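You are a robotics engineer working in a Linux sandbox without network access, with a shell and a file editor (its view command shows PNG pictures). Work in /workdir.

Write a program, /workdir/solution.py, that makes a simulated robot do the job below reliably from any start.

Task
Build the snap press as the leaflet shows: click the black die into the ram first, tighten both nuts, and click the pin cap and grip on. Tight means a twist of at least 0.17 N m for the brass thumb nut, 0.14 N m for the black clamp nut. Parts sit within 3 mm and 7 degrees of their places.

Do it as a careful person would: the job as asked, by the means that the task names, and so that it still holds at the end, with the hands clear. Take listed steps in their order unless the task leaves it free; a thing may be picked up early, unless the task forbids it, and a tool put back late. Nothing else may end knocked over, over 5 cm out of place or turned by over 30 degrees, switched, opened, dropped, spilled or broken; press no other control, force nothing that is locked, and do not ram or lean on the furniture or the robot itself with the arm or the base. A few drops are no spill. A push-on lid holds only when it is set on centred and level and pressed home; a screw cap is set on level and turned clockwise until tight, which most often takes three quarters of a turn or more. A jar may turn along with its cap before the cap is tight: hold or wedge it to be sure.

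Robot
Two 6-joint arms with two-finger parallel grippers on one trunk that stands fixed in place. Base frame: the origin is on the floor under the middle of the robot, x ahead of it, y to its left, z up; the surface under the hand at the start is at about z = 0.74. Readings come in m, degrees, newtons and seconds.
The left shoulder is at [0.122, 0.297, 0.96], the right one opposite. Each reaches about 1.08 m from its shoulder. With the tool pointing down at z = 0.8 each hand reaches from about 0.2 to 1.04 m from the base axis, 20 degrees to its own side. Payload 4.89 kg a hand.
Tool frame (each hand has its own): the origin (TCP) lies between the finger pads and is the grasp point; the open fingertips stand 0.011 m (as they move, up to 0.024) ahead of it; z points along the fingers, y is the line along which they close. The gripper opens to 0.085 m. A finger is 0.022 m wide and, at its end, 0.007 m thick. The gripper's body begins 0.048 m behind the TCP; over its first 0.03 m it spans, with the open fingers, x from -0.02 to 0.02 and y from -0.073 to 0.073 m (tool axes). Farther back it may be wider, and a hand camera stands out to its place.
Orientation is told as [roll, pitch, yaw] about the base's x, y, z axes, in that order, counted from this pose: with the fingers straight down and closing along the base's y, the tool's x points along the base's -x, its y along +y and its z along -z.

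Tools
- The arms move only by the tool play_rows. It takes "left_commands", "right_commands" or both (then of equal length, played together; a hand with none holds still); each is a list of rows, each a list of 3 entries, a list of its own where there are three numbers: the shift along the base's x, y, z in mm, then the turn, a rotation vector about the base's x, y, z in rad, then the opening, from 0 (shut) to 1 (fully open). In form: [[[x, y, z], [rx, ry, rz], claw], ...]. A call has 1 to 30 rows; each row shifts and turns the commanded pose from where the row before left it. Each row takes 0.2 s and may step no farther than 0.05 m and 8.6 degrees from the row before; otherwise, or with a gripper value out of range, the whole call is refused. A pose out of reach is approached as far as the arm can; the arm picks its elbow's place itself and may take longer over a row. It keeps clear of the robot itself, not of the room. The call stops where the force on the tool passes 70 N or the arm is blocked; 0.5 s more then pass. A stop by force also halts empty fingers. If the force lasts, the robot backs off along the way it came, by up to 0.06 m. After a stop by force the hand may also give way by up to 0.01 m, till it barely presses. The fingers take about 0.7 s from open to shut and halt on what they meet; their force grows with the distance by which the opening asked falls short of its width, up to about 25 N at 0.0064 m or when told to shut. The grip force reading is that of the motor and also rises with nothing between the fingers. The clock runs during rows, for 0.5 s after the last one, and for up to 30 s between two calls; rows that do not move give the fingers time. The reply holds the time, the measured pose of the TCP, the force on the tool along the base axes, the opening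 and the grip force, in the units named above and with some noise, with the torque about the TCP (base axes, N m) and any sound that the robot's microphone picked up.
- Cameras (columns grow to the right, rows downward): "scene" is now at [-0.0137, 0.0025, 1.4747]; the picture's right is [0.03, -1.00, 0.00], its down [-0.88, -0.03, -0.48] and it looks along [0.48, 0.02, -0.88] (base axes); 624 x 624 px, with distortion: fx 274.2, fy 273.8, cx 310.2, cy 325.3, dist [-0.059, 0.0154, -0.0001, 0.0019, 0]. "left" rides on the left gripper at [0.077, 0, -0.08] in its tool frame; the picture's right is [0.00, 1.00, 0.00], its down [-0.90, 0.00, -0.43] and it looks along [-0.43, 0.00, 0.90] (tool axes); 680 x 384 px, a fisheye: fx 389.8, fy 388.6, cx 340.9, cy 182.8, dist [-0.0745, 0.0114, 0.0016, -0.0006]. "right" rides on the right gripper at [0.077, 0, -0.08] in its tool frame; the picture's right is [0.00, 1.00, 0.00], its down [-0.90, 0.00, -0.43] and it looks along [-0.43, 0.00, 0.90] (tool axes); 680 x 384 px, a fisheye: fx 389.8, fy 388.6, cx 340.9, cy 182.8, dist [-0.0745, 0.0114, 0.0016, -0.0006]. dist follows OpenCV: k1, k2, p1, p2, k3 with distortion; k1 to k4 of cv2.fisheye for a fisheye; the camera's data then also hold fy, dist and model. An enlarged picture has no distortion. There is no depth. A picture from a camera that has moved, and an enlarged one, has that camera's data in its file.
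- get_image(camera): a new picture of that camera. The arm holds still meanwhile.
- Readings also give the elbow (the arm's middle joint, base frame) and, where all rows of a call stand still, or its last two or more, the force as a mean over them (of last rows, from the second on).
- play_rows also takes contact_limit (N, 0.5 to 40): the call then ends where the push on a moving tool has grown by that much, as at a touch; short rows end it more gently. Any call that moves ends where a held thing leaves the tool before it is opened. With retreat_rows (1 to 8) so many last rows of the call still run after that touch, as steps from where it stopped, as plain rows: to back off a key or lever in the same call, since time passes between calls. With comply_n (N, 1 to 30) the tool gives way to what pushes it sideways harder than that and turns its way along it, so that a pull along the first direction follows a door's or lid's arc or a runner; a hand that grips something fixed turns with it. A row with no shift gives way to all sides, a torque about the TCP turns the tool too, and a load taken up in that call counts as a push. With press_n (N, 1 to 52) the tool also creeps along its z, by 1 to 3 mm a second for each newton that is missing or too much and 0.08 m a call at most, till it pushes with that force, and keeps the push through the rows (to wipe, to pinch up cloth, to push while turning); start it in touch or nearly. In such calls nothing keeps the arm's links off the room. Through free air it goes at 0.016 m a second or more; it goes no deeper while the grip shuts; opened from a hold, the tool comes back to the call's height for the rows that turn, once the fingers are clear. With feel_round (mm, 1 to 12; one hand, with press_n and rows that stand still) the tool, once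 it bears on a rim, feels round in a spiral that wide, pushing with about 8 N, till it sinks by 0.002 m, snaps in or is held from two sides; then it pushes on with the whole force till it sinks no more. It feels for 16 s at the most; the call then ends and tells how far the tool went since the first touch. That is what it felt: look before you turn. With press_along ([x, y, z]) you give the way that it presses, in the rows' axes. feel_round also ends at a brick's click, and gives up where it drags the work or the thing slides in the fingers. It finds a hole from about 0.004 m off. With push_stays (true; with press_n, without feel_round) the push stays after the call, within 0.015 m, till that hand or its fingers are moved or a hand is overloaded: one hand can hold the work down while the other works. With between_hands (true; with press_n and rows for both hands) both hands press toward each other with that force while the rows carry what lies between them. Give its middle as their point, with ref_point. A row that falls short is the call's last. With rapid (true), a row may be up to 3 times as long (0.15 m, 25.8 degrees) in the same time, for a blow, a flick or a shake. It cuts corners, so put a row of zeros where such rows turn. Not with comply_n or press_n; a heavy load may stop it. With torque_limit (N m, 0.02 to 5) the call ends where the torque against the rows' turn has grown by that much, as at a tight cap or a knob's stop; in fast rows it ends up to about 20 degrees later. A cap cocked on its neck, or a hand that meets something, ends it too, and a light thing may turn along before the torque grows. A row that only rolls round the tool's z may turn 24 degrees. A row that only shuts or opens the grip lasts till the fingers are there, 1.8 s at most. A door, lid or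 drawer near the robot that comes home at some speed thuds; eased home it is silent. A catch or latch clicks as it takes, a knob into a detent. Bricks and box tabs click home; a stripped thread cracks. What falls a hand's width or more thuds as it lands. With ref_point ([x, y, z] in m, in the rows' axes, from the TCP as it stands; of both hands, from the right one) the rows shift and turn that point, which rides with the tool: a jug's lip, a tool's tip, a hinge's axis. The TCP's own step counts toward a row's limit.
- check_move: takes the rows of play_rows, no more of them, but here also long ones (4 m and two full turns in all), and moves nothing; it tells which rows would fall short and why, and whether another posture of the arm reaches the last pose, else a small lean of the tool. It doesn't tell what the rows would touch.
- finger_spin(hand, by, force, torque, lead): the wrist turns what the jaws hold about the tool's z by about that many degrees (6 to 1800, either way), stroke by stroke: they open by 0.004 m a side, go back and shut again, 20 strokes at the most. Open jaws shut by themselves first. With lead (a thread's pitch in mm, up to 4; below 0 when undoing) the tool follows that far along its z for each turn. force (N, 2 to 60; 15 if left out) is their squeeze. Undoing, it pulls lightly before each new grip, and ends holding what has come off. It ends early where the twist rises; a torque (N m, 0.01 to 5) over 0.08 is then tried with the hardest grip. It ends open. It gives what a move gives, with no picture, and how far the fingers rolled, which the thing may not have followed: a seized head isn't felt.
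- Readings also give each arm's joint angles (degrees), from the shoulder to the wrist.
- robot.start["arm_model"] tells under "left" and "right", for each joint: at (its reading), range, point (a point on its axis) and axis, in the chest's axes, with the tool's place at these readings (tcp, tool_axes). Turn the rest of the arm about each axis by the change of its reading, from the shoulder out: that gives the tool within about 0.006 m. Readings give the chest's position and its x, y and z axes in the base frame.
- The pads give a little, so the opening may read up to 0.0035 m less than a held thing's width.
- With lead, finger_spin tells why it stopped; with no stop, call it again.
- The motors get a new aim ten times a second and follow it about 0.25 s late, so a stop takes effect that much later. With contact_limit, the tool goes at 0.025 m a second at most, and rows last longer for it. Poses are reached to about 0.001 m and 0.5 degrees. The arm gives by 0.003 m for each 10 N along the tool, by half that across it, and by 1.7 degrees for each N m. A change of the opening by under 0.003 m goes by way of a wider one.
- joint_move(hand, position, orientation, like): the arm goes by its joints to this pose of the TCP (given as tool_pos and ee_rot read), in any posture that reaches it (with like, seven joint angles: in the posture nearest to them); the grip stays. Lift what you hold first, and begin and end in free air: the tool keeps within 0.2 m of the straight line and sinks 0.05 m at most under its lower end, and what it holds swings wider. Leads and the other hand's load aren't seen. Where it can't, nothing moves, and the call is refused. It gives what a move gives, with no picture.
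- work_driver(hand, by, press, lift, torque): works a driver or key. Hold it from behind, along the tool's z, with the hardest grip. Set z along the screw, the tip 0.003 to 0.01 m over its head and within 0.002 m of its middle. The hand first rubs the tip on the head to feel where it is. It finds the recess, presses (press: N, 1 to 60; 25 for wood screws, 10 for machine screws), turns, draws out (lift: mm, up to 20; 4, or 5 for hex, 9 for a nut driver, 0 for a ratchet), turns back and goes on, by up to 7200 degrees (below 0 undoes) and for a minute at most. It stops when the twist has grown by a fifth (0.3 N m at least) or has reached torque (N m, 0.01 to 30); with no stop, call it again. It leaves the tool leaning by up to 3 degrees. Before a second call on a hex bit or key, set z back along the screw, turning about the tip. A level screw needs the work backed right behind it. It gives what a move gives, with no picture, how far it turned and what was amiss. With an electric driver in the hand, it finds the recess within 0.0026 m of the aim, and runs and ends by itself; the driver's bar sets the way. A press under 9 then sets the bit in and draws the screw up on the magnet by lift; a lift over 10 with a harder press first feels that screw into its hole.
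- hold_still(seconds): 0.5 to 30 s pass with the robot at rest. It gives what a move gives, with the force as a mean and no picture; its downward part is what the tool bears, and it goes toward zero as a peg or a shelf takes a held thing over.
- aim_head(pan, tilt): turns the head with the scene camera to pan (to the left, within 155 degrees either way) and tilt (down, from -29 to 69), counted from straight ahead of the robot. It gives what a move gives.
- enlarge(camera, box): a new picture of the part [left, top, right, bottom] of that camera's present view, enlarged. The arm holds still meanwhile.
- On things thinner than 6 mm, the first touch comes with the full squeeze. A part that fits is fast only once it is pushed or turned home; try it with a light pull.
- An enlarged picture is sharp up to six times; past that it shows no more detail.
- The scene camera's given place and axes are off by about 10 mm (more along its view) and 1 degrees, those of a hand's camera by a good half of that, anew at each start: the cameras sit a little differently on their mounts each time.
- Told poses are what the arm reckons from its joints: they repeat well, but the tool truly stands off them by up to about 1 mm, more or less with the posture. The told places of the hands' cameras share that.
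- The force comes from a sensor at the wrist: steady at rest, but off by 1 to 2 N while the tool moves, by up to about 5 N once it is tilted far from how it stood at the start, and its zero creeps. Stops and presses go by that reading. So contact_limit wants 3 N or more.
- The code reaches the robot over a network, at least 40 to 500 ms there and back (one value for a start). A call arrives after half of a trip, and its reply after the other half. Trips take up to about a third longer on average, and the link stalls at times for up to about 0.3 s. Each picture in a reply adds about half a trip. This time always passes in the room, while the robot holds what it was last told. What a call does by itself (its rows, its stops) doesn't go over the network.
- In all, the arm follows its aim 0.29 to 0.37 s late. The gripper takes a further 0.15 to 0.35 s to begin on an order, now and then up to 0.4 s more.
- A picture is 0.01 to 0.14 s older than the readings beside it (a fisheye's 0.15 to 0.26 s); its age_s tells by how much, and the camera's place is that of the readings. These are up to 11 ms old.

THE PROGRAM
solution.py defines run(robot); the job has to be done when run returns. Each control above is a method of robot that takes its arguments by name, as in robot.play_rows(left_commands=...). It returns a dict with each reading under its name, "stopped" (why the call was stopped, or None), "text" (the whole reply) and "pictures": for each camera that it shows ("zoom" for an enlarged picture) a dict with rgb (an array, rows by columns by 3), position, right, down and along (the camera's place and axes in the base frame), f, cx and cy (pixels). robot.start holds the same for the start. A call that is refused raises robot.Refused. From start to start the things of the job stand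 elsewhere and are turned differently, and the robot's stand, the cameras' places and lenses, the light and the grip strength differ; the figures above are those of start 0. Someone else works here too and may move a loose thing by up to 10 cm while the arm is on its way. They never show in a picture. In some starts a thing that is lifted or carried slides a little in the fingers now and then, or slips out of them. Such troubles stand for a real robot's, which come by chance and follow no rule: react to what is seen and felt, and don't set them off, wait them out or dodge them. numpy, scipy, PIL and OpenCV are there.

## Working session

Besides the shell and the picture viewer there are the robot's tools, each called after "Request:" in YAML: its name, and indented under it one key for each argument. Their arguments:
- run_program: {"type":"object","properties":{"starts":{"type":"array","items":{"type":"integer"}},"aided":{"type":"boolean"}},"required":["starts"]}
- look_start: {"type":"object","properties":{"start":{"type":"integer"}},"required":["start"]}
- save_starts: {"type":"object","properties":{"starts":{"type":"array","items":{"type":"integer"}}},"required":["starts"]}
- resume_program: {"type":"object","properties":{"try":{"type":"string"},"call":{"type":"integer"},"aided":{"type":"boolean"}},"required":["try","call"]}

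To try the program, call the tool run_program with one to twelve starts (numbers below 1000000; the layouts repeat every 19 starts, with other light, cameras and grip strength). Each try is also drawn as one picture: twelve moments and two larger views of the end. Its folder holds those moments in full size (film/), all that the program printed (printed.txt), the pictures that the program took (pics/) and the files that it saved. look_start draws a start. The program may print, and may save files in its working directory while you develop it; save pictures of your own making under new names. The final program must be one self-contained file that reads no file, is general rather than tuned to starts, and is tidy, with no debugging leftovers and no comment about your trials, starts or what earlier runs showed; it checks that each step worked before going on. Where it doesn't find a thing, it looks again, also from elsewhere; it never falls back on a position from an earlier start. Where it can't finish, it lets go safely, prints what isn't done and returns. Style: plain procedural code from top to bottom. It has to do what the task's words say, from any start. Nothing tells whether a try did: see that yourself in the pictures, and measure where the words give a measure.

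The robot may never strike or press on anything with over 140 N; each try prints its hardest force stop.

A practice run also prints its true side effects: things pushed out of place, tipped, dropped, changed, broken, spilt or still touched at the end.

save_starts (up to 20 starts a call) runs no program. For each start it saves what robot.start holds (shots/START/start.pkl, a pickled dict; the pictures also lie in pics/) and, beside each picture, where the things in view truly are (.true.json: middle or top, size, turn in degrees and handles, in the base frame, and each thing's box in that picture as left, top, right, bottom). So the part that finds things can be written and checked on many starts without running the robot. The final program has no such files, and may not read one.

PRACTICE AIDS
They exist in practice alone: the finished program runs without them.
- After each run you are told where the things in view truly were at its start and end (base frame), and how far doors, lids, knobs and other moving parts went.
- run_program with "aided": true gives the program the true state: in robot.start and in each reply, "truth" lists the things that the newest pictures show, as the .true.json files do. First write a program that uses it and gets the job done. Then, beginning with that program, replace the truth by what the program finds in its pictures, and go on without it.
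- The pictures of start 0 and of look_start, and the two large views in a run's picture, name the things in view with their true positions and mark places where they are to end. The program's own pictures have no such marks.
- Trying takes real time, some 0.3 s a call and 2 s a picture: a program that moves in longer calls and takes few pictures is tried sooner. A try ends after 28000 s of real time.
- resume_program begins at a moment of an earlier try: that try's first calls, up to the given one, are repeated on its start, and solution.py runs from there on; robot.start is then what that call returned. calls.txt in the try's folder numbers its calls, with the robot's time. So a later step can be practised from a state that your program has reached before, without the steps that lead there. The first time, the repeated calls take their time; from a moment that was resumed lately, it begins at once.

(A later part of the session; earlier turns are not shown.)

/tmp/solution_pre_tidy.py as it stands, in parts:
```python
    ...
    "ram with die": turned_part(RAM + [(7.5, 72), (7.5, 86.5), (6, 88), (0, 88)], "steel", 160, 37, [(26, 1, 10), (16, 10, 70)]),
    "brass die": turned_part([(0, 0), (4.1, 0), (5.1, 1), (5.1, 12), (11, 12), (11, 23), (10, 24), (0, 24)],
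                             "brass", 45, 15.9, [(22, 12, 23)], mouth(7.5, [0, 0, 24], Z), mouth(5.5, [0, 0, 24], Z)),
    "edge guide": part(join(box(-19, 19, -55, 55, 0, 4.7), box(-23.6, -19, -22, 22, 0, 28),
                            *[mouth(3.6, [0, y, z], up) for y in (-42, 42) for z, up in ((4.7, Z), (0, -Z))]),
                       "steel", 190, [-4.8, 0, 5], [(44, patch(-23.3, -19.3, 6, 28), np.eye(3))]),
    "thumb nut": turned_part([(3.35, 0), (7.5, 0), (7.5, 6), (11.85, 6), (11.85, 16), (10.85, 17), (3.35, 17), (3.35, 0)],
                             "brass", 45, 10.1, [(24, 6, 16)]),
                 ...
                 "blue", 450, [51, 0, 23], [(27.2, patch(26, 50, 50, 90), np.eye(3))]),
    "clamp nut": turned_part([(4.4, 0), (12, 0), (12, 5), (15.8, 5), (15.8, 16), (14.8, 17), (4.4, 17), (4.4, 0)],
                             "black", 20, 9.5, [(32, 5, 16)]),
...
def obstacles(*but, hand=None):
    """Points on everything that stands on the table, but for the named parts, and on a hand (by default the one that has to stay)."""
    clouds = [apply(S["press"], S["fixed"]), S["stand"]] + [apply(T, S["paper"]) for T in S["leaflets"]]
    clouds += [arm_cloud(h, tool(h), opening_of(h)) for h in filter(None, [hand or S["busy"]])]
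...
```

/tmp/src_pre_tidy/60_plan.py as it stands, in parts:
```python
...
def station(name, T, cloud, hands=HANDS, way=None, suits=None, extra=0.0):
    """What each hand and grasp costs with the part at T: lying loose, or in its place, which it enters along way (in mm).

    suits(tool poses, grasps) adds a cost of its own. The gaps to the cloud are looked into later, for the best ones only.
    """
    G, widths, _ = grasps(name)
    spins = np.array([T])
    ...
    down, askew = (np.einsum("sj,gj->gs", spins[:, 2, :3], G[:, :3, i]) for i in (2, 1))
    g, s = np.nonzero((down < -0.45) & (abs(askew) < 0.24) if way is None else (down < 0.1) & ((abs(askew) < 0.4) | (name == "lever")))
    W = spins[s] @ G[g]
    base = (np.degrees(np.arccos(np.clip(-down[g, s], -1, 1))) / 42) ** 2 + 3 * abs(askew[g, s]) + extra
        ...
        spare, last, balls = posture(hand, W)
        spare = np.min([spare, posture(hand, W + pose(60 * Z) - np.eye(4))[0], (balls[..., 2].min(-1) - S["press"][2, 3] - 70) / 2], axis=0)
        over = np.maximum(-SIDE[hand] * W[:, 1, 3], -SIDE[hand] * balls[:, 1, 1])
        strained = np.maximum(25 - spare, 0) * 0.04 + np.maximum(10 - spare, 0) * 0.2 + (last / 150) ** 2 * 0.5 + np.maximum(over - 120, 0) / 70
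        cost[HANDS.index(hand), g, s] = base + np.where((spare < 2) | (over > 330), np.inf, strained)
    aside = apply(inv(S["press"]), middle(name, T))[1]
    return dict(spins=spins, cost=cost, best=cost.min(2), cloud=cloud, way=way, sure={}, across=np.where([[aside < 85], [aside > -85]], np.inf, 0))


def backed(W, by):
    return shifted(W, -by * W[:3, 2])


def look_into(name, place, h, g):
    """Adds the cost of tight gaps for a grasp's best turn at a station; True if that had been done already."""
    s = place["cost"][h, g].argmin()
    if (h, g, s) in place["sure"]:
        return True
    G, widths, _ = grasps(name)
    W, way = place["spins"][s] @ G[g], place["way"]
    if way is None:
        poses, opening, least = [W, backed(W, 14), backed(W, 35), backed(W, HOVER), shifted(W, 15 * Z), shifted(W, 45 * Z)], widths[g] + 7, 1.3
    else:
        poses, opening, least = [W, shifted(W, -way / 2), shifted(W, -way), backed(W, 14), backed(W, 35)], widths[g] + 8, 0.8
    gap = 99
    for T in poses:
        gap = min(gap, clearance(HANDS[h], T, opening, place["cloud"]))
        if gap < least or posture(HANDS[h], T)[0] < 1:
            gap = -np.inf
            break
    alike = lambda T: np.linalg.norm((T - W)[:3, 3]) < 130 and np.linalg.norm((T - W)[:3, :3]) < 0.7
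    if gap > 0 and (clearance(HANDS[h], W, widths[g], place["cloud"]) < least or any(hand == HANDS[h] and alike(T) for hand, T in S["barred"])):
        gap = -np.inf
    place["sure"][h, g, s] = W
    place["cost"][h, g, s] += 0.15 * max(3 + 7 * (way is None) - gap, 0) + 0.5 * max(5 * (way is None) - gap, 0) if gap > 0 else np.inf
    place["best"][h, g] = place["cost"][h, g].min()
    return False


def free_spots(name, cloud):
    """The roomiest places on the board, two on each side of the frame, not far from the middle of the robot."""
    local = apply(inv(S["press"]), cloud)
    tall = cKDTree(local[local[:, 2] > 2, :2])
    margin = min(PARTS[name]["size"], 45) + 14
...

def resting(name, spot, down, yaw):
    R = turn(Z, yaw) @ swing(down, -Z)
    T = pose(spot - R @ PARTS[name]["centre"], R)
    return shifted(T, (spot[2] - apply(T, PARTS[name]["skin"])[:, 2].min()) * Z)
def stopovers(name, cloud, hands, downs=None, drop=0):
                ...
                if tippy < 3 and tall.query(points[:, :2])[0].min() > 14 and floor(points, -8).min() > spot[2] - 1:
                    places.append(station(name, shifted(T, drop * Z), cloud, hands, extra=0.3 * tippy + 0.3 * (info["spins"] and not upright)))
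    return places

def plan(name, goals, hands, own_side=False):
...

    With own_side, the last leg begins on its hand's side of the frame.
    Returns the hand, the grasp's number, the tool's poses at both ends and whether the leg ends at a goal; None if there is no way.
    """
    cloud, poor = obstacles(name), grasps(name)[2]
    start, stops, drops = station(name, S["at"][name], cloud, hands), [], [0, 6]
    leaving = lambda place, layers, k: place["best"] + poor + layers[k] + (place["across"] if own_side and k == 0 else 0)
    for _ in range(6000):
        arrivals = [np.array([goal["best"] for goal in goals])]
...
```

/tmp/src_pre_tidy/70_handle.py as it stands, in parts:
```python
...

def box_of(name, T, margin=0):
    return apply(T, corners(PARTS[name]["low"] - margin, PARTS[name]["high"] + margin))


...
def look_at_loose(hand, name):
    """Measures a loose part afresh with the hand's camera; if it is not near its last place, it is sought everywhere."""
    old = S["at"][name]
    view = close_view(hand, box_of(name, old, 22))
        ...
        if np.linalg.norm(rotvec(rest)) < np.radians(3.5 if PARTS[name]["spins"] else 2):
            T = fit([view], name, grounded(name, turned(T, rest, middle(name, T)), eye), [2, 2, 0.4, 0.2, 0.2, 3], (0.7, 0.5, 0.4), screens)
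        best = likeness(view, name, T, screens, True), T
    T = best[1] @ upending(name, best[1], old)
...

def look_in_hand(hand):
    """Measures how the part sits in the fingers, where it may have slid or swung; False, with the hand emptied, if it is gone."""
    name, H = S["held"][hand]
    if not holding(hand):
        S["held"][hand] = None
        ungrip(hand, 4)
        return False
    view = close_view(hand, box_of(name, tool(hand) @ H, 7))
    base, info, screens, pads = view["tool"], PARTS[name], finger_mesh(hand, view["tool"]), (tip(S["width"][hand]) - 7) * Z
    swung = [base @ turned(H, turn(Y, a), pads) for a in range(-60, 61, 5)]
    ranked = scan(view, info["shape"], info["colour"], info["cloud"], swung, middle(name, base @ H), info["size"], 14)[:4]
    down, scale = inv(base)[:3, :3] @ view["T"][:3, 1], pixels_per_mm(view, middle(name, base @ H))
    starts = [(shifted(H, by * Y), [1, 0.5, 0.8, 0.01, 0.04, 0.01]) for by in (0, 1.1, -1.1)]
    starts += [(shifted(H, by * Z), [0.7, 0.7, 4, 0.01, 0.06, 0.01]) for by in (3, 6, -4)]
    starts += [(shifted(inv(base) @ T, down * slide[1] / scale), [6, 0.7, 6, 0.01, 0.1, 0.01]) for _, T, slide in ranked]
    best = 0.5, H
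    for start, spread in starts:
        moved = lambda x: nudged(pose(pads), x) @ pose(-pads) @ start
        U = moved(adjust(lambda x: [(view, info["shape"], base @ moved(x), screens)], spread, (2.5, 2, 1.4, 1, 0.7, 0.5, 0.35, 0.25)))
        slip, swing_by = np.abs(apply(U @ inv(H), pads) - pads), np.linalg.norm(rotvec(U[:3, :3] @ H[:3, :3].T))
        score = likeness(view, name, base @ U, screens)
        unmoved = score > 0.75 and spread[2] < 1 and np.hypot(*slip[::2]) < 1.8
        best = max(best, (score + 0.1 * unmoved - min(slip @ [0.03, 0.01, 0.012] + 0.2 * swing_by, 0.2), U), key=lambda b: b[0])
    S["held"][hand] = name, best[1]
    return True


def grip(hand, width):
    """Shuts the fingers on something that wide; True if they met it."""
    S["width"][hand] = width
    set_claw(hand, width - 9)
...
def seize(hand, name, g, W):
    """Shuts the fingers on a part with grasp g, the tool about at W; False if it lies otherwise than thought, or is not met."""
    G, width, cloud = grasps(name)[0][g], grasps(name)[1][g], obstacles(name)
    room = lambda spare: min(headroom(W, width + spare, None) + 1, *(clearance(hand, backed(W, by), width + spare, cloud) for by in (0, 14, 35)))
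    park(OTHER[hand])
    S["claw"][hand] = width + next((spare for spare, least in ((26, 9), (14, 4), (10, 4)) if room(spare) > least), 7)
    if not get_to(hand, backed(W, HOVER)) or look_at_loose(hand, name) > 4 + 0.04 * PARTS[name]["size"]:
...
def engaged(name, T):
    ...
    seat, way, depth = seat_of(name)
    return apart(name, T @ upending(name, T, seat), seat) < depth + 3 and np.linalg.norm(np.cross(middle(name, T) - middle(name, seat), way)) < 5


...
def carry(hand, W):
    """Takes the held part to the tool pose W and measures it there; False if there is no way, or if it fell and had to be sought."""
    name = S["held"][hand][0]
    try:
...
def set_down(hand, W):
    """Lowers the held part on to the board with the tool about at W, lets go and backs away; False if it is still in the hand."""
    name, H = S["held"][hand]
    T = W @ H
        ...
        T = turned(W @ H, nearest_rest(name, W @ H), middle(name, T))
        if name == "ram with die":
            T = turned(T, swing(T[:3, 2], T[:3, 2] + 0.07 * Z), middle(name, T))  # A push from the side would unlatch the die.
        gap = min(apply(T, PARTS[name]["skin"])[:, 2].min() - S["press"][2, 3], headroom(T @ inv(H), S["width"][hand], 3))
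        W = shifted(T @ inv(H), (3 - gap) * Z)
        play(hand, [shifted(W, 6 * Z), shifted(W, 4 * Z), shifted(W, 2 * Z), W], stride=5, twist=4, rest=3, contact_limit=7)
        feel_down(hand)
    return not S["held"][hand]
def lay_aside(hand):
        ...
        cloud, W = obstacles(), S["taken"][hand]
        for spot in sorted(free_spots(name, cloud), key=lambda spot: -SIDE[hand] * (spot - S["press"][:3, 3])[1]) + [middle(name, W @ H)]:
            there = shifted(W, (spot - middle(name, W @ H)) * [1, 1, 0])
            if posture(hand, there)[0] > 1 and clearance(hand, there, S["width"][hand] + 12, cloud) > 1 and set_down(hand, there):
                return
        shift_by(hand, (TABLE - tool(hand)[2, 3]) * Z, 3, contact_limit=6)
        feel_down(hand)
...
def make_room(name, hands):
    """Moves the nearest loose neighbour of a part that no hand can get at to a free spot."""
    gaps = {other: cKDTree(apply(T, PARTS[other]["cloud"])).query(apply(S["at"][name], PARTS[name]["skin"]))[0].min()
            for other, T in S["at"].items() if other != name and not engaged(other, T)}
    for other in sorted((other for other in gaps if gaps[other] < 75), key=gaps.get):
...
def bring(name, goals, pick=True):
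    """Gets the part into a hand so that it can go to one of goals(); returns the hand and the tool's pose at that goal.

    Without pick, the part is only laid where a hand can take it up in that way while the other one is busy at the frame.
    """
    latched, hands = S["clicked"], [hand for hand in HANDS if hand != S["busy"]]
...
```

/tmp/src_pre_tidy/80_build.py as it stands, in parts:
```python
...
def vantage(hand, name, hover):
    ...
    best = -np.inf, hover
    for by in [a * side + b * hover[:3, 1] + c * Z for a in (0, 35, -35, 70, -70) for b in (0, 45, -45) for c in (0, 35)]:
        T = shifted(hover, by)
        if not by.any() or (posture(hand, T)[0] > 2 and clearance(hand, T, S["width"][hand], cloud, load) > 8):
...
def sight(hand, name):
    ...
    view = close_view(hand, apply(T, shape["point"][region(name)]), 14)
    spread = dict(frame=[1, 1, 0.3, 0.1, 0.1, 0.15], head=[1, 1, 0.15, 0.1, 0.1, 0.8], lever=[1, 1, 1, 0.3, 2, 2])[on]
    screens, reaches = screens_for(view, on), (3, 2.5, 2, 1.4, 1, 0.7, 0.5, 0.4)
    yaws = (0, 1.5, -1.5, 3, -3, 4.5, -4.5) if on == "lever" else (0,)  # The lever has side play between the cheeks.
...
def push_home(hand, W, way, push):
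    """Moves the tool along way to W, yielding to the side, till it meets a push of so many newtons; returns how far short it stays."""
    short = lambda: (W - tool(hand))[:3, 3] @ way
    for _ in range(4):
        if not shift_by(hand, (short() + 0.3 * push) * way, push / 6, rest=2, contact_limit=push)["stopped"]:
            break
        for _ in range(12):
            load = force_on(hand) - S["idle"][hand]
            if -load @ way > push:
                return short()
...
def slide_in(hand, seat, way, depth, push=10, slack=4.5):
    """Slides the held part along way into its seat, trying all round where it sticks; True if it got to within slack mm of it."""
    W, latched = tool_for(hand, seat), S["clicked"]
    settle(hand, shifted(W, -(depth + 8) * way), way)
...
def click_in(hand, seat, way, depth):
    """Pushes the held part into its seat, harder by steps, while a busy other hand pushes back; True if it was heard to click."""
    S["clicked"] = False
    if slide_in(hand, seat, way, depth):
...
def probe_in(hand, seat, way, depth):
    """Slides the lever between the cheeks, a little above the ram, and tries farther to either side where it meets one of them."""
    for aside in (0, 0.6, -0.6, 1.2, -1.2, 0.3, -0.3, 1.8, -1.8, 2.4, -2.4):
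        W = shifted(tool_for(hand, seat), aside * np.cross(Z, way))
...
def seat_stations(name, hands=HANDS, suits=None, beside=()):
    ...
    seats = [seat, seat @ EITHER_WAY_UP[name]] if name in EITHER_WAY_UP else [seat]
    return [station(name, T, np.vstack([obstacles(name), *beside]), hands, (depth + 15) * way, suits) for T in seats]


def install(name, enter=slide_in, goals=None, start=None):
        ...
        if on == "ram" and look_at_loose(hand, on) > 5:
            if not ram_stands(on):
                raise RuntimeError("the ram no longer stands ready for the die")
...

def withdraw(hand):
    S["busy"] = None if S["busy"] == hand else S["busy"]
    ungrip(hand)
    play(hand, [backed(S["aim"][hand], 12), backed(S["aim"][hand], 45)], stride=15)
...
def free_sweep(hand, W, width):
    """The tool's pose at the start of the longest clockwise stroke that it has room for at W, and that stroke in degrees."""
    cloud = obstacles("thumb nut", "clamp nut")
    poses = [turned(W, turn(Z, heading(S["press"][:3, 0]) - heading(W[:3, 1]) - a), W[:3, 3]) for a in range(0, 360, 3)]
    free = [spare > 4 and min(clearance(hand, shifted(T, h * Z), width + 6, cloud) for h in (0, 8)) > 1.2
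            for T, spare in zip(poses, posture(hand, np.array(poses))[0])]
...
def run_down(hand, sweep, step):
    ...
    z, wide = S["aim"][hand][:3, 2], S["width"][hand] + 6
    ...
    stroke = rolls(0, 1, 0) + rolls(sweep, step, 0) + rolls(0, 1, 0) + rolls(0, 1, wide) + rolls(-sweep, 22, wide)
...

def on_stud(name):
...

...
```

```bash
cd /workdir && cat > /tmp/tidy3.py <<'EOF'
exec(open('/workdir/dev/ed.py').read())
f='src/40_arm.py'
swap('/workdir/'+f,'gripper','''
def gripper(opening):
    """Boxes (low, high corners) round the half of the gripper with y > 0; the first one is the pad."""
    g, t = opening / 2, tip(opening)
    return np.array([[[-11, g, t - 37.5], [11, g + 7, t]],
                     [[-9.5, g, t - 34], [9.5, g + 14, t - 6]],
                     [[-14, g, t - 42], [14, g + 17, t - 33]],
                     [[-17, g, t - 56], [17, min(g + 39, 77), t - 41]],
                     [[-20, min(g, 12), -50], [20, min(g + 48, 77), t - 55]],
                     [[-20, 0, -96], [20, min(g + 58, 75), -48]],
                     [[-38, 0, -150], [38, 38, -100]],
                     [[-57, 0, -122], [-28, 18, -80]],
                     [[38, 0, -130], [64, 10, -108]],
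                     [[60, 0, -118], [101, 22, -81]]])
''')
f='src/60_plan.py'
swap('/workdir/'+f,'grasps','''
def pad_places(spots, centre, grams, reach):
    """(cost, x, z) for places of the TCP at which the pads bear on some of the spots; all is in the tool's axes."""
    low, high, places = spots.min(0), spots.max(0), []
    step = max(3, (high[0] - low[0]) / 9)
    sideways = int(((high[0] - low[0]) / 2 + 7) / step)
    for x in (low[0] + high[0]) / 2 + step * np.arange(-sideways, sideways + 1):
        for z in np.arange(low[2] + 4, high[2] + 11, max(1.5, (high[2] - low[2]) / 12)) - reach:
            on = spots[(abs(spots[:, 0] - x) < 10.5) & (abs(spots[:, 2] - z - reach + 18.5) < 17.5)]
            if len(on) > 6:
                mid = on.mean(0)
                spread = np.sqrt(((on - mid) ** 2).sum(1).mean())
                strain = grams * np.linalg.norm((centre - mid)[::2]) / (spread + 1) / 1000
                depth = z + reach - mid[2]
                cost = 0.6 * max(4.5 - spread, 0) + strain + ((mid[0] - x) / 9) ** 2
                places.append((cost + 0.5 * max(5.5 - depth, 0) + 0.02 * depth, x, z))
    return places


def grasps(name):
    """The ways to hold a part: tool poses in the part's axes, the part's widths there, and how poor each hold is."""
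    if name not in S["grasps"]:
        info, found = PARTS[name], []
        for (width, points, axes), lean in ((hold, lean) for hold in info["holds"] for lean in range(0, 360, 15)):
            endwise = info["spins"] and axes[2, 2] < 0.5
            if endwise and lean:
                continue
            R, spots, boxes = axes @ turn(Y, lean), points @ turn(Y, lean), gripper(width + 2.4)
            cloud, y = info["cloud"] @ R, spots[:, 1].min()
            for cost, x, z in pad_places(spots, info["centre"] @ R, info["grams"], tip(width)):
                local = cloud - [x, y, z]
                local[:, 1] = abs(local[:, 1])
                gap = lambda boxes: box_gap(local, boxes[:, 0], boxes[:, 1])
                if cost < 4 and gap(boxes[:2]) > 0.8 and gap(boxes[2:]) > 3:
                    flips = (0,) if info["spins"] and not endwise else (0, 180)
                    found += [(pose(R @ [x, y, z], R @ turn(Z, flip)), width, cost + endwise) for flip in flips]
        S["grasps"][name] = [np.array(column) for column in zip(*found)]
    return S["grasps"][name]
''')
sub(f,'''    """What each hand and grasp costs with the part at T: lying loose, or in its place, which it enters along way (in mm).

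    suits(tool poses, grasps) adds a cost of its own. The gaps to the cloud are looked into later, for the best ones only.
    """
''','''    """What each hand and grasp costs with the part at T: lying loose, or in its seat, which it enters along way (mm).

    suits(tool poses, grasps) adds a cost of its own. The gaps to the cloud are looked into later, for the best only.
    """
''')
sub(f,'''    g, s = np.nonzero((down < -0.45) & (abs(askew) < 0.24) if way is None else (down < 0.1) & ((abs(askew) < 0.4) | (name == "lever")))
''','''    if way is None:
        g, s = np.nonzero((down < -0.45) & (abs(askew) < 0.24))
    else:
        g, s = np.nonzero((down < 0.1) & ((abs(askew) < 0.4) | (name == "lever")))
''')
sub(f,'''        spare = np.min([spare, posture(hand, W + pose(60 * Z) - np.eye(4))[0], (balls[..., 2].min(-1) - S["press"][2, 3] - 70) / 2], axis=0)
''','''        lifted, wrist_height = W + pose(60 * Z) - np.eye(4), balls[..., 2].min(-1) - S["press"][2, 3]
        spare = np.min([spare, posture(hand, lifted)[0], (wrist_height - 70) / 2], axis=0)
''')
sub(f,'''        strained = np.maximum(25 - spare, 0) * 0.04 + np.maximum(10 - spare, 0) * 0.2 + (last / 150) ** 2 * 0.5 + np.maximum(over - 120, 0) / 70
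''','''        strained = np.maximum(25 - spare, 0) * 0.04 + np.maximum(10 - spare, 0) * 0.2
        strained = strained + (last / 150) ** 2 * 0.5 + np.maximum(over - 120, 0) / 70
''')
sub(f,'''    return dict(spins=spins, cost=cost, best=cost.min(2), cloud=cloud, way=way, sure={}, across=np.where([[aside < 85], [aside > -85]], np.inf, 0))
''','''    return dict(spins=spins, cost=cost, best=cost.min(2), cloud=cloud, way=way, sure={},
                across=np.where([[aside < 85], [aside > -85]], np.inf, 0))
''')
swap('/workdir/'+f,'look_into','''
def look_into(name, place, h, g):
    """Adds the cost of tight gaps for a grasp's best turn at a station; True if that had been done already."""
    s = place["cost"][h, g].argmin()
    if (h, g, s) in place["sure"]:
        return True
    G, widths, _ = grasps(name)
    hand, W, way = HANDS[h], place["spins"][s] @ G[g], place["way"]
    if way is None:
        poses = W, backed(W, 14), backed(W, 35), backed(W, HOVER), shifted(W, 15 * Z), shifted(W, 45 * Z)
        opening, least = widths[g] + 7, 1.3
    else:
        poses = W, shifted(W, -way / 2), shifted(W, -way), backed(W, 14), backed(W, 35)
        opening, least = widths[g] + 8, 0.8
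    gap = 99
    for T in poses:
        gap = min(gap, clearance(hand, T, opening, place["cloud"]))
        if gap < least or posture(hand, T)[0] < 1:
            gap = -np.inf
            break
    alike = lambda T: np.linalg.norm((T - W)[:3, 3]) < 130 and np.linalg.norm((T - W)[:3, :3]) < 0.7
    barred = any(which == hand and alike(T) for which, T in S["barred"])
    if gap < 0 or barred or clearance(hand, W, widths[g], place["cloud"]) < least:
        place["cost"][h, g, s] = np.inf
    else:
        place["cost"][h, g, s] += 0.15 * max(3 + 7 * (way is None) - gap, 0) + 0.5 * max(5 * (way is None) - gap, 0)
    place["sure"][h, g, s] = W
    place["best"][h, g] = place["cost"][h, g].min()
    return False
''')
sub(f,'''def backed(W, by):
''','''def backed(W, by):
    """The tool pose W, drawn back along the fingers."""
''')
sub(f,'''def resting(name, spot, down, yaw):
''','''def resting(name, spot, down, yaw):
    """The pose of the part as it lies on the spot with its direction down pointing down."""
''')
sub(f,'''                    places.append(station(name, shifted(T, drop * Z), cloud, hands, extra=0.3 * tippy + 0.3 * (info["spins"] and not upright)))
''','''                    extra = 0.3 * tippy + 0.3 * (info["spins"] and not upright)
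                    places.append(station(name, shifted(T, drop * Z), cloud, hands, extra=extra))
''')
sub(f,'''    With own_side, the last leg begins on its hand's side of the frame.
    Returns the hand, the grasp's number, the tool's poses at both ends and whether the leg ends at a goal; None if there is no way.
''','''    With own_side, the last leg begins on its hand's side of the frame. Returns the hand, the grasp's number, the
    tool's poses at both ends and whether the leg ends at a goal; None if there is no way.
''')
sub(f,'''    leaving = lambda place, layers, k: place["best"] + poor + layers[k] + (place["across"] if own_side and k == 0 else 0)
''','''    across_cost = lambda place, k: place["across"] if own_side and k == 0 else 0
    leaving = lambda place, layers, k: place["best"] + poor + layers[k] + across_cost(place, k)
''')
f='src/70_handle.py'
sub(f,'''def box_of(name, T, margin=0):
''','''def box_of(name, T, margin=0):
    """The corners of the box round a part."""
''')
sub(f,'''    """Measures a loose part afresh with the hand's camera; if it is not near its last place, it is sought everywhere."""
''','''    """Measures a loose part with the hand's camera, or seeks it if it is gone; returns how far off it lay."""
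''')
sub(f,'''            T = fit([view], name, grounded(name, turned(T, rest, middle(name, T)), eye), [2, 2, 0.4, 0.2, 0.2, 3], (0.7, 0.5, 0.4), screens)
''','''            T = grounded(name, turned(T, rest, middle(name, T)), eye)
            T = fit([view], name, T, [2, 2, 0.4, 0.2, 0.2, 3], (0.7, 0.5, 0.4), screens)
''')
swap('/workdir/'+f,'look_in_hand','''
def look_in_hand(hand):
    """Measures how the part sits in the fingers, where it may have slid or swung; False if it is gone."""
    name, H = S["held"][hand]
    if not holding(hand):
        S["held"][hand] = None
        ungrip(hand, 4)
        return False
    view = close_view(hand, box_of(name, tool(hand) @ H, 7))
    base, info, pads = view["tool"], PARTS[name], (tip(S["width"][hand]) - 7) * Z
    screens, centre = finger_mesh(hand, base), middle(name, base @ H)
    swung = [base @ turned(H, turn(Y, a), pads) for a in range(-60, 61, 5)]
    ranked = scan(view, info["shape"], info["colour"], info["cloud"], swung, centre, info["size"], 14)[:4]
    down, scale = inv(base)[:3, :3] @ view["T"][:3, 1], pixels_per_mm(view, centre)
    starts = [(shifted(H, by * Y), [1, 0.5, 0.8, 0.01, 0.04, 0.01]) for by in (0, 1.1, -1.1)]
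    starts += [(shifted(H, by * Z), [0.7, 0.7, 4, 0.01, 0.06, 0.01]) for by in (3, 6, -4)]
    starts += [(shifted(inv(base) @ T, down * by[1] / scale), [6, 0.7, 6, 0.01, 0.1, 0.01]) for _, T, by in ranked]
    best, reaches = (0.5, H), (2.5, 2, 1.4, 1, 0.7, 0.5, 0.35, 0.25)
    for start, spread in starts:
        moved = lambda x: nudged(pose(pads), x) @ pose(-pads) @ start
        U = moved(adjust(lambda x: [(view, info["shape"], base @ moved(x), screens)], spread, reaches))
        slip, swing_by = np.abs(apply(U @ inv(H), pads) - pads), np.linalg.norm(rotvec(U[:3, :3] @ H[:3, :3].T))
        score = likeness(view, name, base @ U, screens)
        unmoved = score > 0.75 and spread[2] < 1 and np.hypot(*slip[::2]) < 1.8
        score = score + 0.1 * unmoved - min(slip @ [0.03, 0.01, 0.012] + 0.2 * swing_by, 0.2)
        if score > best[0]:
            best = score, U
    S["held"][hand] = name, best[1]
    return True
''')
sub(f,'''    """Shuts the fingers on a part with grasp g, the tool about at W; False if it lies otherwise than thought, or is not met."""
''','''    """Shuts the fingers on a part with grasp g, the tool about at W; False if it lies otherwise, or is not met."""
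''')
sub(f,'''    room = lambda spare: min(headroom(W, width + spare, None) + 1, *(clearance(hand, backed(W, by), width + spare, cloud) for by in (0, 14, 35)))
''','''    room = lambda spare: min(headroom(W, width + spare, None) + 1,
                             *(clearance(hand, backed(W, by), width + spare, cloud) for by in (0, 14, 35)))
''')
sub(f,'''    return apart(name, T @ upending(name, T, seat), seat) < depth + 3 and np.linalg.norm(np.cross(middle(name, T) - middle(name, seat), way)) < 5
''','''    aside = np.linalg.norm(np.cross(middle(name, T) - middle(name, seat), way))
    return apart(name, T @ upending(name, T, seat), seat) < depth + 3 and aside < 5
''')
sub(f,'''    """Takes the held part to the tool pose W and measures it there; False if there is no way, or if it fell and had to be sought."""
''','''    """Takes the held part to the tool pose W and measures it there; False if there is no way, or if it fell."""
''')
sub(f,'''    """Lowers the held part on to the board with the tool about at W, lets go and backs away; False if it is still in the hand."""
''','''    """Lowers the held part on to the board, the tool about at W, and lets go; False if it is still in the hand."""
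''')
sub(f,'''        if name == "ram with die":
            T = turned(T, swing(T[:3, 2], T[:3, 2] + 0.07 * Z), middle(name, T))  # A push from the side would unlatch the die.
        gap = min(apply(T, PARTS[name]["skin"])[:, 2].min() - S["press"][2, 3], headroom(T @ inv(H), S["width"][hand], 3))
        W = shifted(T @ inv(H), (3 - gap) * Z)
        play(hand, [shifted(W, 6 * Z), shifted(W, 4 * Z), shifted(W, 2 * Z), W], stride=5, twist=4, rest=3, contact_limit=7)
''','''        if name == "ram with die":  # The flange has to touch first: a push from the side would unlatch the die.
            T = turned(T, swing(T[:3, 2], T[:3, 2] + 0.07 * Z), middle(name, T))
        gap = apply(T, PARTS[name]["skin"])[:, 2].min() - S["press"][2, 3]
        W = shifted(T @ inv(H), (3 - min(gap, headroom(T @ inv(H), S["width"][hand], 3))) * Z)
        play(hand, [shifted(W, h * Z) for h in (6, 4, 2, 0)], stride=5, twist=4, rest=3, contact_limit=7)
''')
sub(f,'''        for spot in sorted(free_spots(name, cloud), key=lambda spot: -SIDE[hand] * (spot - S["press"][:3, 3])[1]) + [middle(name, W @ H)]:
            there = shifted(W, (spot - middle(name, W @ H)) * [1, 1, 0])
            if posture(hand, there)[0] > 1 and clearance(hand, there, S["width"][hand] + 12, cloud) > 1 and set_down(hand, there):
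                return
''','''        spots = sorted(free_spots(name, cloud), key=lambda spot: -SIDE[hand] * (spot - S["press"][:3, 3])[1])
        for spot in spots + [middle(name, W @ H)]:
            there = shifted(W, (spot - middle(name, W @ H)) * [1, 1, 0])
            free = posture(hand, there)[0] > 1 and clearance(hand, there, S["width"][hand] + 12, cloud) > 1
            if free and set_down(hand, there):
                return
''')
sub(f,'''    gaps = {other: cKDTree(apply(T, PARTS[other]["cloud"])).query(apply(S["at"][name], PARTS[name]["skin"]))[0].min()
''','''    gaps = {other: cKDTree(apply(T, PARTS[other]["cloud"])).query(apply(S["at"][name], PARTS[name]["skin"]))[0].min()
''')
sub(f,'''    """Gets the part into a hand so that it can go to one of goals(); returns the hand and the tool's pose at that goal.

    Without pick, the part is only laid where a hand can take it up in that way while the other one is busy at the frame.
''','''    """Gets the part into a hand so that it can go to one of goals(); returns the hand and the tool's pose there.

    Without pick, the part is only laid where a hand can take it up so while the other one is busy at the frame.
''')
f='src/80_build.py'
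sub(f,'''    for by in [a * side + b * hover[:3, 1] + c * Z for a in (0, 35, -35, 70, -70) for b in (0, 45, -45) for c in (0, 35)]:
''','''    steps = [(a, b, c) for a in (0, 35, -35, 70, -70) for b in (0, 45, -45) for c in (0, 35)]
    for by in (a * side + b * hover[:3, 1] + c * Z for a, b, c in steps):
''')
sub(f,'''    spread = dict(frame=[1, 1, 0.3, 0.1, 0.1, 0.15], head=[1, 1, 0.15, 0.1, 0.1, 0.8], lever=[1, 1, 1, 0.3, 2, 2])[on]
''','''    spread = dict(frame=[1, 1, 0.3, 0.1, 0.1, 0.15], head=[1, 1, 0.15, 0.1, 0.1, 0.8], lever=[1, 1, 1, 0.3, 2, 2])[on]
''')
sub(f,'''    """Moves the tool along way to W, yielding to the side, till it meets a push of so many newtons; returns how far short it stays."""
''','''    """Moves the tool along way to W, yielding to the side, till it meets push newtons; returns the mm still to go."""
''')
sub(f,'''    """Slides the held part along way into its seat, trying all round where it sticks; True if it got to within slack mm of it."""
''','''    """Slides the held part along way into its seat, trying all round where it sticks; True if within slack mm of it."""
''')
sub(f,'''    """Pushes the held part into its seat, harder by steps, while a busy other hand pushes back; True if it was heard to click."""
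''','''    """Pushes the held part home, harder by steps, while a busy other hand pushes back; True if it is heard to click."""
''')
sub(f,'''    """Slides the lever between the cheeks, a little above the ram, and tries farther to either side where it meets one of them."""
''','''    """Slides the lever between the cheeks, a little above the ram, and tries to either side where it meets one."""
''')
sub(f,'''    return [station(name, T, np.vstack([obstacles(name), *beside]), hands, (depth + 15) * way, suits) for T in seats]
''','''    return [station(name, T, np.vstack([obstacles(name), *beside]), hands, (depth + 15) * way, suits) for T in seats]
''')
sub(f,'''def withdraw(hand):
''','''def withdraw(hand):
    """Lets go of a part in its place and draws the hand back."""
''')
sub(f,'''    """The tool's pose at the start of the longest clockwise stroke that it has room for at W, and that stroke in degrees."""
''','''    """The tool's pose at the start of the longest clockwise stroke that it has room for at W, and its degrees."""
''')
sub(f,'''    poses = [turned(W, turn(Z, heading(S["press"][:3, 0]) - heading(W[:3, 1]) - a), W[:3, 3]) for a in range(0, 360, 3)]
''','''    first = heading(S["press"][:3, 0]) - heading(W[:3, 1])
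    poses = [turned(W, turn(Z, first - a), W[:3, 3]) for a in range(0, 360, 3)]
''')
sub(f,'''    rolls = lambda by, most, claw: [[[0, 0, 0], (z * np.radians(by) / (abs(by) // most + 1)).tolist(), claw / 85]] * int(abs(by) // most + 1)
    stroke = rolls(0, 1, 0) + rolls(sweep, step, 0) + rolls(0, 1, 0) + rolls(0, 1, wide) + rolls(-sweep, 22, wide)
''','''    stroke = []
    for by, most, claw in ((0, 1, 0), (sweep, step, 0), (0, 1, 0), (0, 1, wide), (-sweep, 22, wide)):
        n = int(abs(by) // most + 1)
        stroke += [[[0, 0, 0], (z * np.radians(by) / n).tolist(), claw / 85]] * n
''')
sub(f,'''    W = max((shifted(W, by * W[:3, 1]) for by in (5, -5)), key=lambda T: clearance(hand, shifted(T, -depth * way), S["width"][hand], cloud))
''','''    room = lambda T: clearance(hand, shifted(T, -depth * way), S["width"][hand], cloud)
    W = max((shifted(W, by * W[:3, 1]) for by in (5, -5)), key=room)
''')
swap('/workdir/'+f,'on_stud','''
def on_stud(name):
    """Whether a nut sits upright on its stud, however far down."""
    if name not in S["at"]:
        return False
    T, (seat, _, depth) = S["at"][name], seat_of(name)
    return apart(name, T, seat) < depth + 3 and np.linalg.norm((T - seat)[:2, 3]) < 3.5 and angle(T[:3, 2], Z) < 8
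''')
sub(f,'''    """Turns a nut by one stroke between the shut fingertips of both hands, till the twist reaches aim; returns the twist.

    Two arms bear on the rim far harder than one pair of jaws, which slips on smooth metal before the nut is tight.
''','''    """Turns a nut by one stroke between the shut fingertips of both hands, up to the twist aim; returns the twist.

    Two arms can bear on the smooth rim harder than one pair of jaws, and so give it more twist.
''')
sub(f,'''        move_both({hand: ways[hand] @ [0.75 * (step > 3), np.clip(0.17 * (load[hand][1] - 30), -2, 1)] for hand in HANDS})
''','''        ease = {hand: np.clip(0.17 * (load[hand][1] - 30), -2, 1) for hand in HANDS}
        move_both({hand: ways[hand] @ [0.75 * (step > 3), ease[hand]] for hand in HANDS})
''')
sub(f,'''    """A cost for tool poses that do not point about so many degrees off the vertical, towards a direction in the press's axes."""
''','''    """A cost for tool poses that do not lean by about so many degrees towards a direction in the press's axes."""
''')
swap('/workdir/'+f,'ram_stands','''
def ram_stands(name):
    """Whether the ram stands firmly on its flange, where a hand can get at its top."""
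    T, (seat, way, depth) = S["at"][name], seat_of("black die", S["at"][name])
    if angle(T[:3, 2], Z) >= 2.5 or np.ptp(floor(apply(T, ring(4, 0)), 0)) >= 1:
        return False
    top = station("black die", seat, obstacles(name, "black die"), HANDS, (depth + 15) * way, axial)
    return np.isfinite(top["best"]).any()
''')
sub(f,'''    """Stands the ram on its flange and clicks the die into it; a die that has come unlatched is taken out and put in anew."""
''','''    """Stands the ram on its flange and clicks the die into it; a die that has come unlatched is put in anew."""
''')
sub(f,'''def put_on(name, push=10):
''','''def put_on(name, push=10):
    """Puts a part in its place with at most push newtons, lets go and looks at it."""
''')
sub(f,'''def put_ram_in():
''','''def put_ram_in():
    """Lowers the ram, with the die still latched in it, through the spring and the head."""
''')
sub(f,'''    """Brings the hole in the lever, which the left hand holds, in line with those in the cheeks, as the right hand's camera sees them."""
''','''    """Lines the hole of the lever in the left hand up with those in the cheeks, as the right hand's camera sees it."""
''')
sub(f,'''    for _ in range(4):
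        lever = tool("left") @ S["held"]["left"][1]
        view = close_view("right", np.vstack([box_of("lever", lever, 5), apply(S["at"]["head"], corners([-17, -17, 20], [60, 17, 95]))]))
        reaches = 3, 2, 1.4, 1, 0.7, 0.5, 0.4
        S["at"]["head"] = head = fit([view], "head", S["at"]["head"], [1, 0.7, 1, 0.2, 0.5, 0.3], reaches, screens_for(view, "head"))
''','''    reaches, cheeks = (3, 2, 1.4, 1, 0.7, 0.5, 0.4), corners([-17, -17, 20], [60, 17, 95])
    for _ in range(4):
        lever, head = tool("left") @ S["held"]["left"][1], S["at"]["head"]
        view = close_view("right", np.vstack([box_of("lever", lever, 5), apply(head, cheeks)]))
        head = fit([view], "head", head, [1, 0.7, 1, 0.2, 0.5, 0.3], reaches, screens_for(view, "head"))
        S["at"]["head"] = head
''')
sub(f,'''def pin_stations():
''','''def pin_stations():
    """The pin's seat for the right hand."""
''')
sub(f,'''    return seat_stations("cap", ["left"], leaning(-Y, 40), [arm_cloud("right", shifted(pin_tool, 5 * S["press"][:3, 1]), 45)])
''','''    beside = arm_cloud("right", shifted(pin_tool, 5 * S["press"][:3, 1]), 45)
    return seat_stations("cap", ["left"], leaning(-Y, 40), [beside])
''')
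sub(f,'''    """The left hand holds the lever while the right one pushes the pin through; then the right one backs the pin for the cap."""
''','''    """The left hand holds the lever while the right one pushes the pin through, and stays to back it for the cap."""
''')
sub(f,'''def click_cap():
''','''def click_cap():
    """Clicks the cap on with the left hand while the right one backs the pin."""
''')
sub(f,'''def click_grip():
''','''def click_grip():
    """Clicks the grip on to the end of the lever."""
''')
f='src/90_run.py'
sub(f,'''    except (RuntimeError, S["robot"].Refused) as trouble:
''','''    except (RuntimeError, LookupError, TypeError, ValueError, S["robot"].Refused) as trouble:
''')
sub(f,'''def run(robot):
''','''def run(robot):
    """Builds the press, step by step; a step that cannot be done ends the job with the hands empty and clear."""
''')
EOF
python3 /tmp/tidy3.py && awk 'length>120{print FILENAME":"FNR": "$0}' src/*.py; ./build.sh
cat > dev/astdiff.py <<'EOF'
import ast,sys,difflib
def tops(p):
    t=ast.parse(open(p).read()); d={}
    for n in t.body:
        if isinstance(n,ast.FunctionDef):
            if ast.get_docstring(n): n.body=n.body[1:]
            d[n.name]=ast.unparse(n)
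        elif isinstance(n,ast.Assign): d.setdefault(ast.unparse(n.targets[0]),''); d[ast.unparse(n.targets[0])]+=ast.unparse(n)
    return d
a,b=tops(sys.argv[1]),tops(sys.argv[2])
print([k for k in {**a,**b} if a.get(k)!=b.get(k)])
EOF
python3 dev/astdiff.py /tmp/solution_pre_tidy.py solution.py; python3 -m pyflakes solution.py 2>&1 | head
```

```text
2299 solution.py
['prism', 'FRAME', 'PARTS', 'pixels_per_mm', 'inside', 'plan_view', 'hue', 'scan', 'posture', 'arm_cloud', 'between', 'routes', 'get_to', 'close_view', 'begin', 'find_board', 'find_leaflet', 'move_world', 'align_hands', 'likeness', 'identify', 'search', 'screens_for', 'survey', 'grasps', 'station', 'look_into', 'stopovers', 'plan', 'look_at_loose', 'look_in_hand', 'engaged', 'set_down', 'lay_aside', 'vantage', 'free_sweep', 'run_down', 'start_on_stud', 'on_stud', 'pinch_round', 'ram_stands', 'line_up_eye', 'cap_stations', 'attempt', 'COLUMN', 'SOCKET', 'pad_places']
python3.13: No module named pyflakes
```

```bash
cd /workdir && cat > /tmp/eq.py <<'EOF'
import importlib.util,pickle,copy,numpy as np,json,time,re,sys
from PIL import Image
def load(p,n):
    s=importlib.util.spec_from_file_location(n,p); m=importlib.util.module_from_spec(s); s.loader.exec_module(m); return m
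A,B=load('/tmp/solution_pre_tidy.py','A'),load('/workdir/solution.py','B')
def eq(a,b):
    if isinstance(a,dict): return a.keys()==b.keys() and all(eq(a[k],b[k]) for k in a)
    if isinstance(a,(list,tuple)): return len(a)==len(b) and all(eq(x,y) for x,y in zip(a,b))
    if isinstance(a,np.ndarray) or isinstance(a,(float,np.floating)): return np.shape(a)==np.shape(b) and np.allclose(a,b,rtol=0,atol=1e-7,equal_nan=True)
    return a==b
R='/workdir/runs/051_start219/'
def loadv(i):
    v=pickle.load(open(R+'v%d.pkl'%i,'rb')); v['rgb']=np.array(Image.open(R+'v%d.png'%i).convert('RGB')); v['soft']=[]; return v
def both(label,k,f):
    out=[];t=time.time()
    for M in (A,B):
        g=M.S.get('grasps',{}); M.S.clear(); M.S.update(pickle.load(open(R+'step%d.state'%k,'rb'))); M.S['grasps']=g
        r=f(M); out.append((r,{x:M.S[x] for x in('at','press','fix','held','leaflets','claw')}))
    print(label,eq(*out),'%.0fs'%(time.time()-t),str(out[1][0])[:70].replace('\n',' '),flush=True)
print('PARTS',eq(A.PARTS,B.PARTS),eq(A.FITTINGS,B.FITTINGS),eq(A.GRID,B.GRID),eq(A.LEAFLET,B.LEAFLET),eq(A.SEATS,B.SEATS))
both('grasps',0,lambda M:[M.grasps(n) for n in M.PARTS if n!='frame'])
for k,n in((1,'brass die'),(2,'edge guide'),(5,'head'),(8,'spring'),(9,'ram with die'),(10,'lever'),(10,'pin'),(10,'cap'),(12,'grip')):
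    both('plan '+n,k,lambda M:M.plan(n,M.seat_stations(n),M.HANDS,n in('pin','cap')))
def barred(M):
    r=M.plan('brass die',M.seat_stations('brass die'),M.HANDS); M.S['barred']=[(r[0],r[2])]; return M.plan('brass die',M.seat_stations('brass die'),M.HANDS)
both('barred',1,barred)
both('routes',3,lambda M:[list(zip(range(3),M.routes(h,M.viewpoint(h,M.apply(M.S['press'],[0,M.SIDE[h]*100,0]),250,y,20),M.obstacles(hand=M.OTHER[h])))) for h in M.HANDS for y in(0,90,-120)])
both('ram',0,lambda M:M.ram_stands('ram'))
both('stud',4,lambda M:(M.on_stud('thumb nut'),M.on_stud('clamp nut'),M.on_stud('black die') if 'ram' in M.S['at'] else 0,[M.engaged(n,T) for n,T in M.S['at'].items()]))
both('sweep',4,lambda M:M.free_sweep('right',M.pose(M.S['at']['thumb nut'][:3,3]+[0,0,20],M.DOWN),24))
both('cap st',10,lambda M:[s['best'] for s in M.cap_stations(M.plan('pin',M.pin_stations(),['right'])[3])])
def rd(M):
    log=[]; o=M.order; M.order=lambda n,**k:(log.append((n,k)),dict(stopped=None))[1]
    r=[M.run_down('right',s,st) for s in(57,108,90) for st in(22,7)]; M.order=o; return r,log
both('run_down',4,rd)
def cv(M):
    log=[]; o=M.order
    def fake(n,**k): log.append((n,k)); raise KeyError
    M.order=fake
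    for c in('left','right','scene'):
        try: M.close_view(c,M.box_of('head',M.S['at']['head']))
        except KeyError: pass
    M.order=o; return log
both('close_view',4,cv)
def stock(M):
    p=M.plan_view([loadv(i) for i in range(1,9)],[-285,-560],[300,560],1.6); M.S['at']={n:M.S['at'][n] for n in M.CRADLED}
    return M.take_stock(p,[n for n in M.PARTS if n not in(*M.CRADLED,'frame','ram with die')]),M.find_leaflet(p),p['rgb']
both('stock',0,stock)
both('align',0,lambda M:M.align_hands([loadv(i) for i in range(9,17)],*([False] if M is A else [])))
def fb(M):
    v=dict(M.S['lens']['scene'],soft=[]); return M.find_board(v)
both('board',0,fb)
marks=pickle.load(open(R+'marks.pkl','rb'))
for i,n,T,text in [m for m in marks if m[3].startswith('held')][1:12:3]:
    def lih(M):
        v=loadv(i); h=v['camera']; M.S['held'][h]=n,M.inv(v['tool'])@M.shifted(T,[1,1,2]); M.S['width'][h]=M.PARTS[n]['holds'][0][0]; o=M.close_view,M.holding
        M.close_view=lambda *a:v; M.holding=lambda h:True; r=M.look_in_hand(h)
        if n in M.SEATS and n!='black die': r=M.vantage(h,n,M.shifted(M.seat_of(n)[0]@M.inv(M.S['held'][h][1]),40*M.Z))
        M.close_view,M.holding=o; return r
    both('in hand '+n,0,lih)
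for i,n,T,text in [m for m in marks if m[3].startswith('loose')][1:12:3]:
    def lal(M):
        v=loadv(i); M.S['at'][n]=M.shifted(T,[2,1,0]); o=M.close_view; M.close_view=lambda *a:v; r=M.look_at_loose(v['camera'],n); M.close_view=o; return r
    both('loose '+n,0,lal)
EOF
timeout 570 python3 /tmp/eq.py
```

```text
PARTS True True True True True
grasps True 17s [[array([[[ 1.00000000e+00,  0.00000000e+00,  0.00000000e+00,         
plan brass die True 15s ('right', np.int64(670), array([[-8.77087686e-01, -4.80329366e-01,  9.
plan edge guide True 0s ('left', np.int64(1312), array([[ 3.77455028e-01, -9.26017671e-01, -4.
plan head True 0s ('left', np.int64(628), array([[-9.32183379e-01,  2.60776477e-01, -2.5
plan spring True 3s ('left', np.int64(277), array([[-6.57692705e-01, -3.67178633e-01,  6.5
plan ram with die True 16s ('left', np.int64(1275), array([[-3.55119455e-01, -7.03789844e-01, -6.
plan lever True 0s ('right', np.int64(1105), array([[-2.57768662e-04, -9.99999967e-01, -8
plan pin True 36s ('right', np.int64(2067), array([[ 2.23234216e-04,  9.99999967e-01,  1
plan cap True 2s ('right', np.int64(559), array([[-5.08950351e-01, -6.93205437e-01,  5.
plan grip True 0s ('right', np.int64(950), array([[-4.28097910e-01,  5.21751411e-01, -7.
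barred True 32s ('left', np.int64(670), array([[-6.90969537e-01,  7.22883260e-01,  9.4
routes True 2s [[(0, [array([[-9.98238308e-01, -1.33125323e-03,  5.93170226e-02,     
ram True 0s False
stud True 0s (np.True_, np.False_, 0, [np.False_, np.False_, np.False_, np.False_, 
sweep True 1s (array([[-9.99999967e-01,  2.57768661e-04,  0.00000000e+00,          5
cap st True 21s [array([[      inf,       inf,       inf, ..., 4.521165 , 4.027806 ,  
run_down True 0s ([3, 2, 2, 1, 2, 1], [('play_rows', {'right_commands': [[[0, 0, 0], [-
close_view True 0s [('enlarge', {'camera': 'left', 'box': [0, 0, 126, 126]}), ('enlarge',
stock True 37s ([], array([[ 9.99938630e-01,  1.10786281e-02,  0.00000000e+00,       
align True 3s 0.6109575015114577
board True 0s [[  1.           0.           0.         527.18390057]  [  0.         
in hand ram True 1s True
in hand brass die True 1s [[-9.99972908e-01  2.43180541e-04 -7.35686680e-03  4.86804529e+02]  [ 
in hand edge guide True 1s [[-9.96254266e-01  3.74371676e-04  8.64713709e-02  5.07446737e+02]  [-
in hand head True 2s [[-9.72189531e-01 -1.93241134e-03 -2.34187491e-01  5.65012457e+02]  [-
loose ram True 0s 2.2371965626476977
loose brass die True 0s 2.236954262442392
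loose head True 1s 2.22786290244614
loose spring True 0s 2.231927193773141
```

```bash
cd /workdir && sed -i "s/except (RuntimeError,S\['robot'\].Refused) as e:/except (RuntimeError,LookupError,TypeError,ValueError,S['robot'].Refused) as e:/; s/say('TROUBLE',LOG\['calls'\],str(e)\[:150\])/say('TROUBLE',LOG['calls'],type(e).__name__,str(e)[:150])/" dev/full.py && cat >> dev/full.py <<'EOF'
_attempt=attempt
def attempt(action): return LOG['calls']<1500 and _attempt(action)
EOF
./build.sh dev/trace.py dev/full.py && mkdir -p /tmp/smoke && cd /tmp/smoke && python3 - <<'EOF'
import sys,pickle; sys.path.insert(0,'/workdir')
import solution as M
M.S.update(pickle.load(open('/workdir/runs/051_start219/step3.state','rb')))
class R:
    class Refused(Exception): pass
M.S['robot']=R
M._seek=lambda n:None
M.seek(['head']); print(M.attempt(lambda:{}['x'])); print(open('log.txt').read())
EOF
rm -rf /tmp/smoke
```

```text
2453 solution.py
TROUBLE 0 KeyError 'x'
False
  [0 278s] SEEK ['head']
  [0 278s] sought {'head': ([-199.0, 286.0, -1.0], 0)}
TROUBLE 0 KeyError 'x'
Traceback (most recent call last):
  File "/workdir/solution.py", line 2437, in attempt
    try: action(); return True
         ~~~~~~^^
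  File "<stdin>", line 8, in <lambda>
KeyError: 'x'
```

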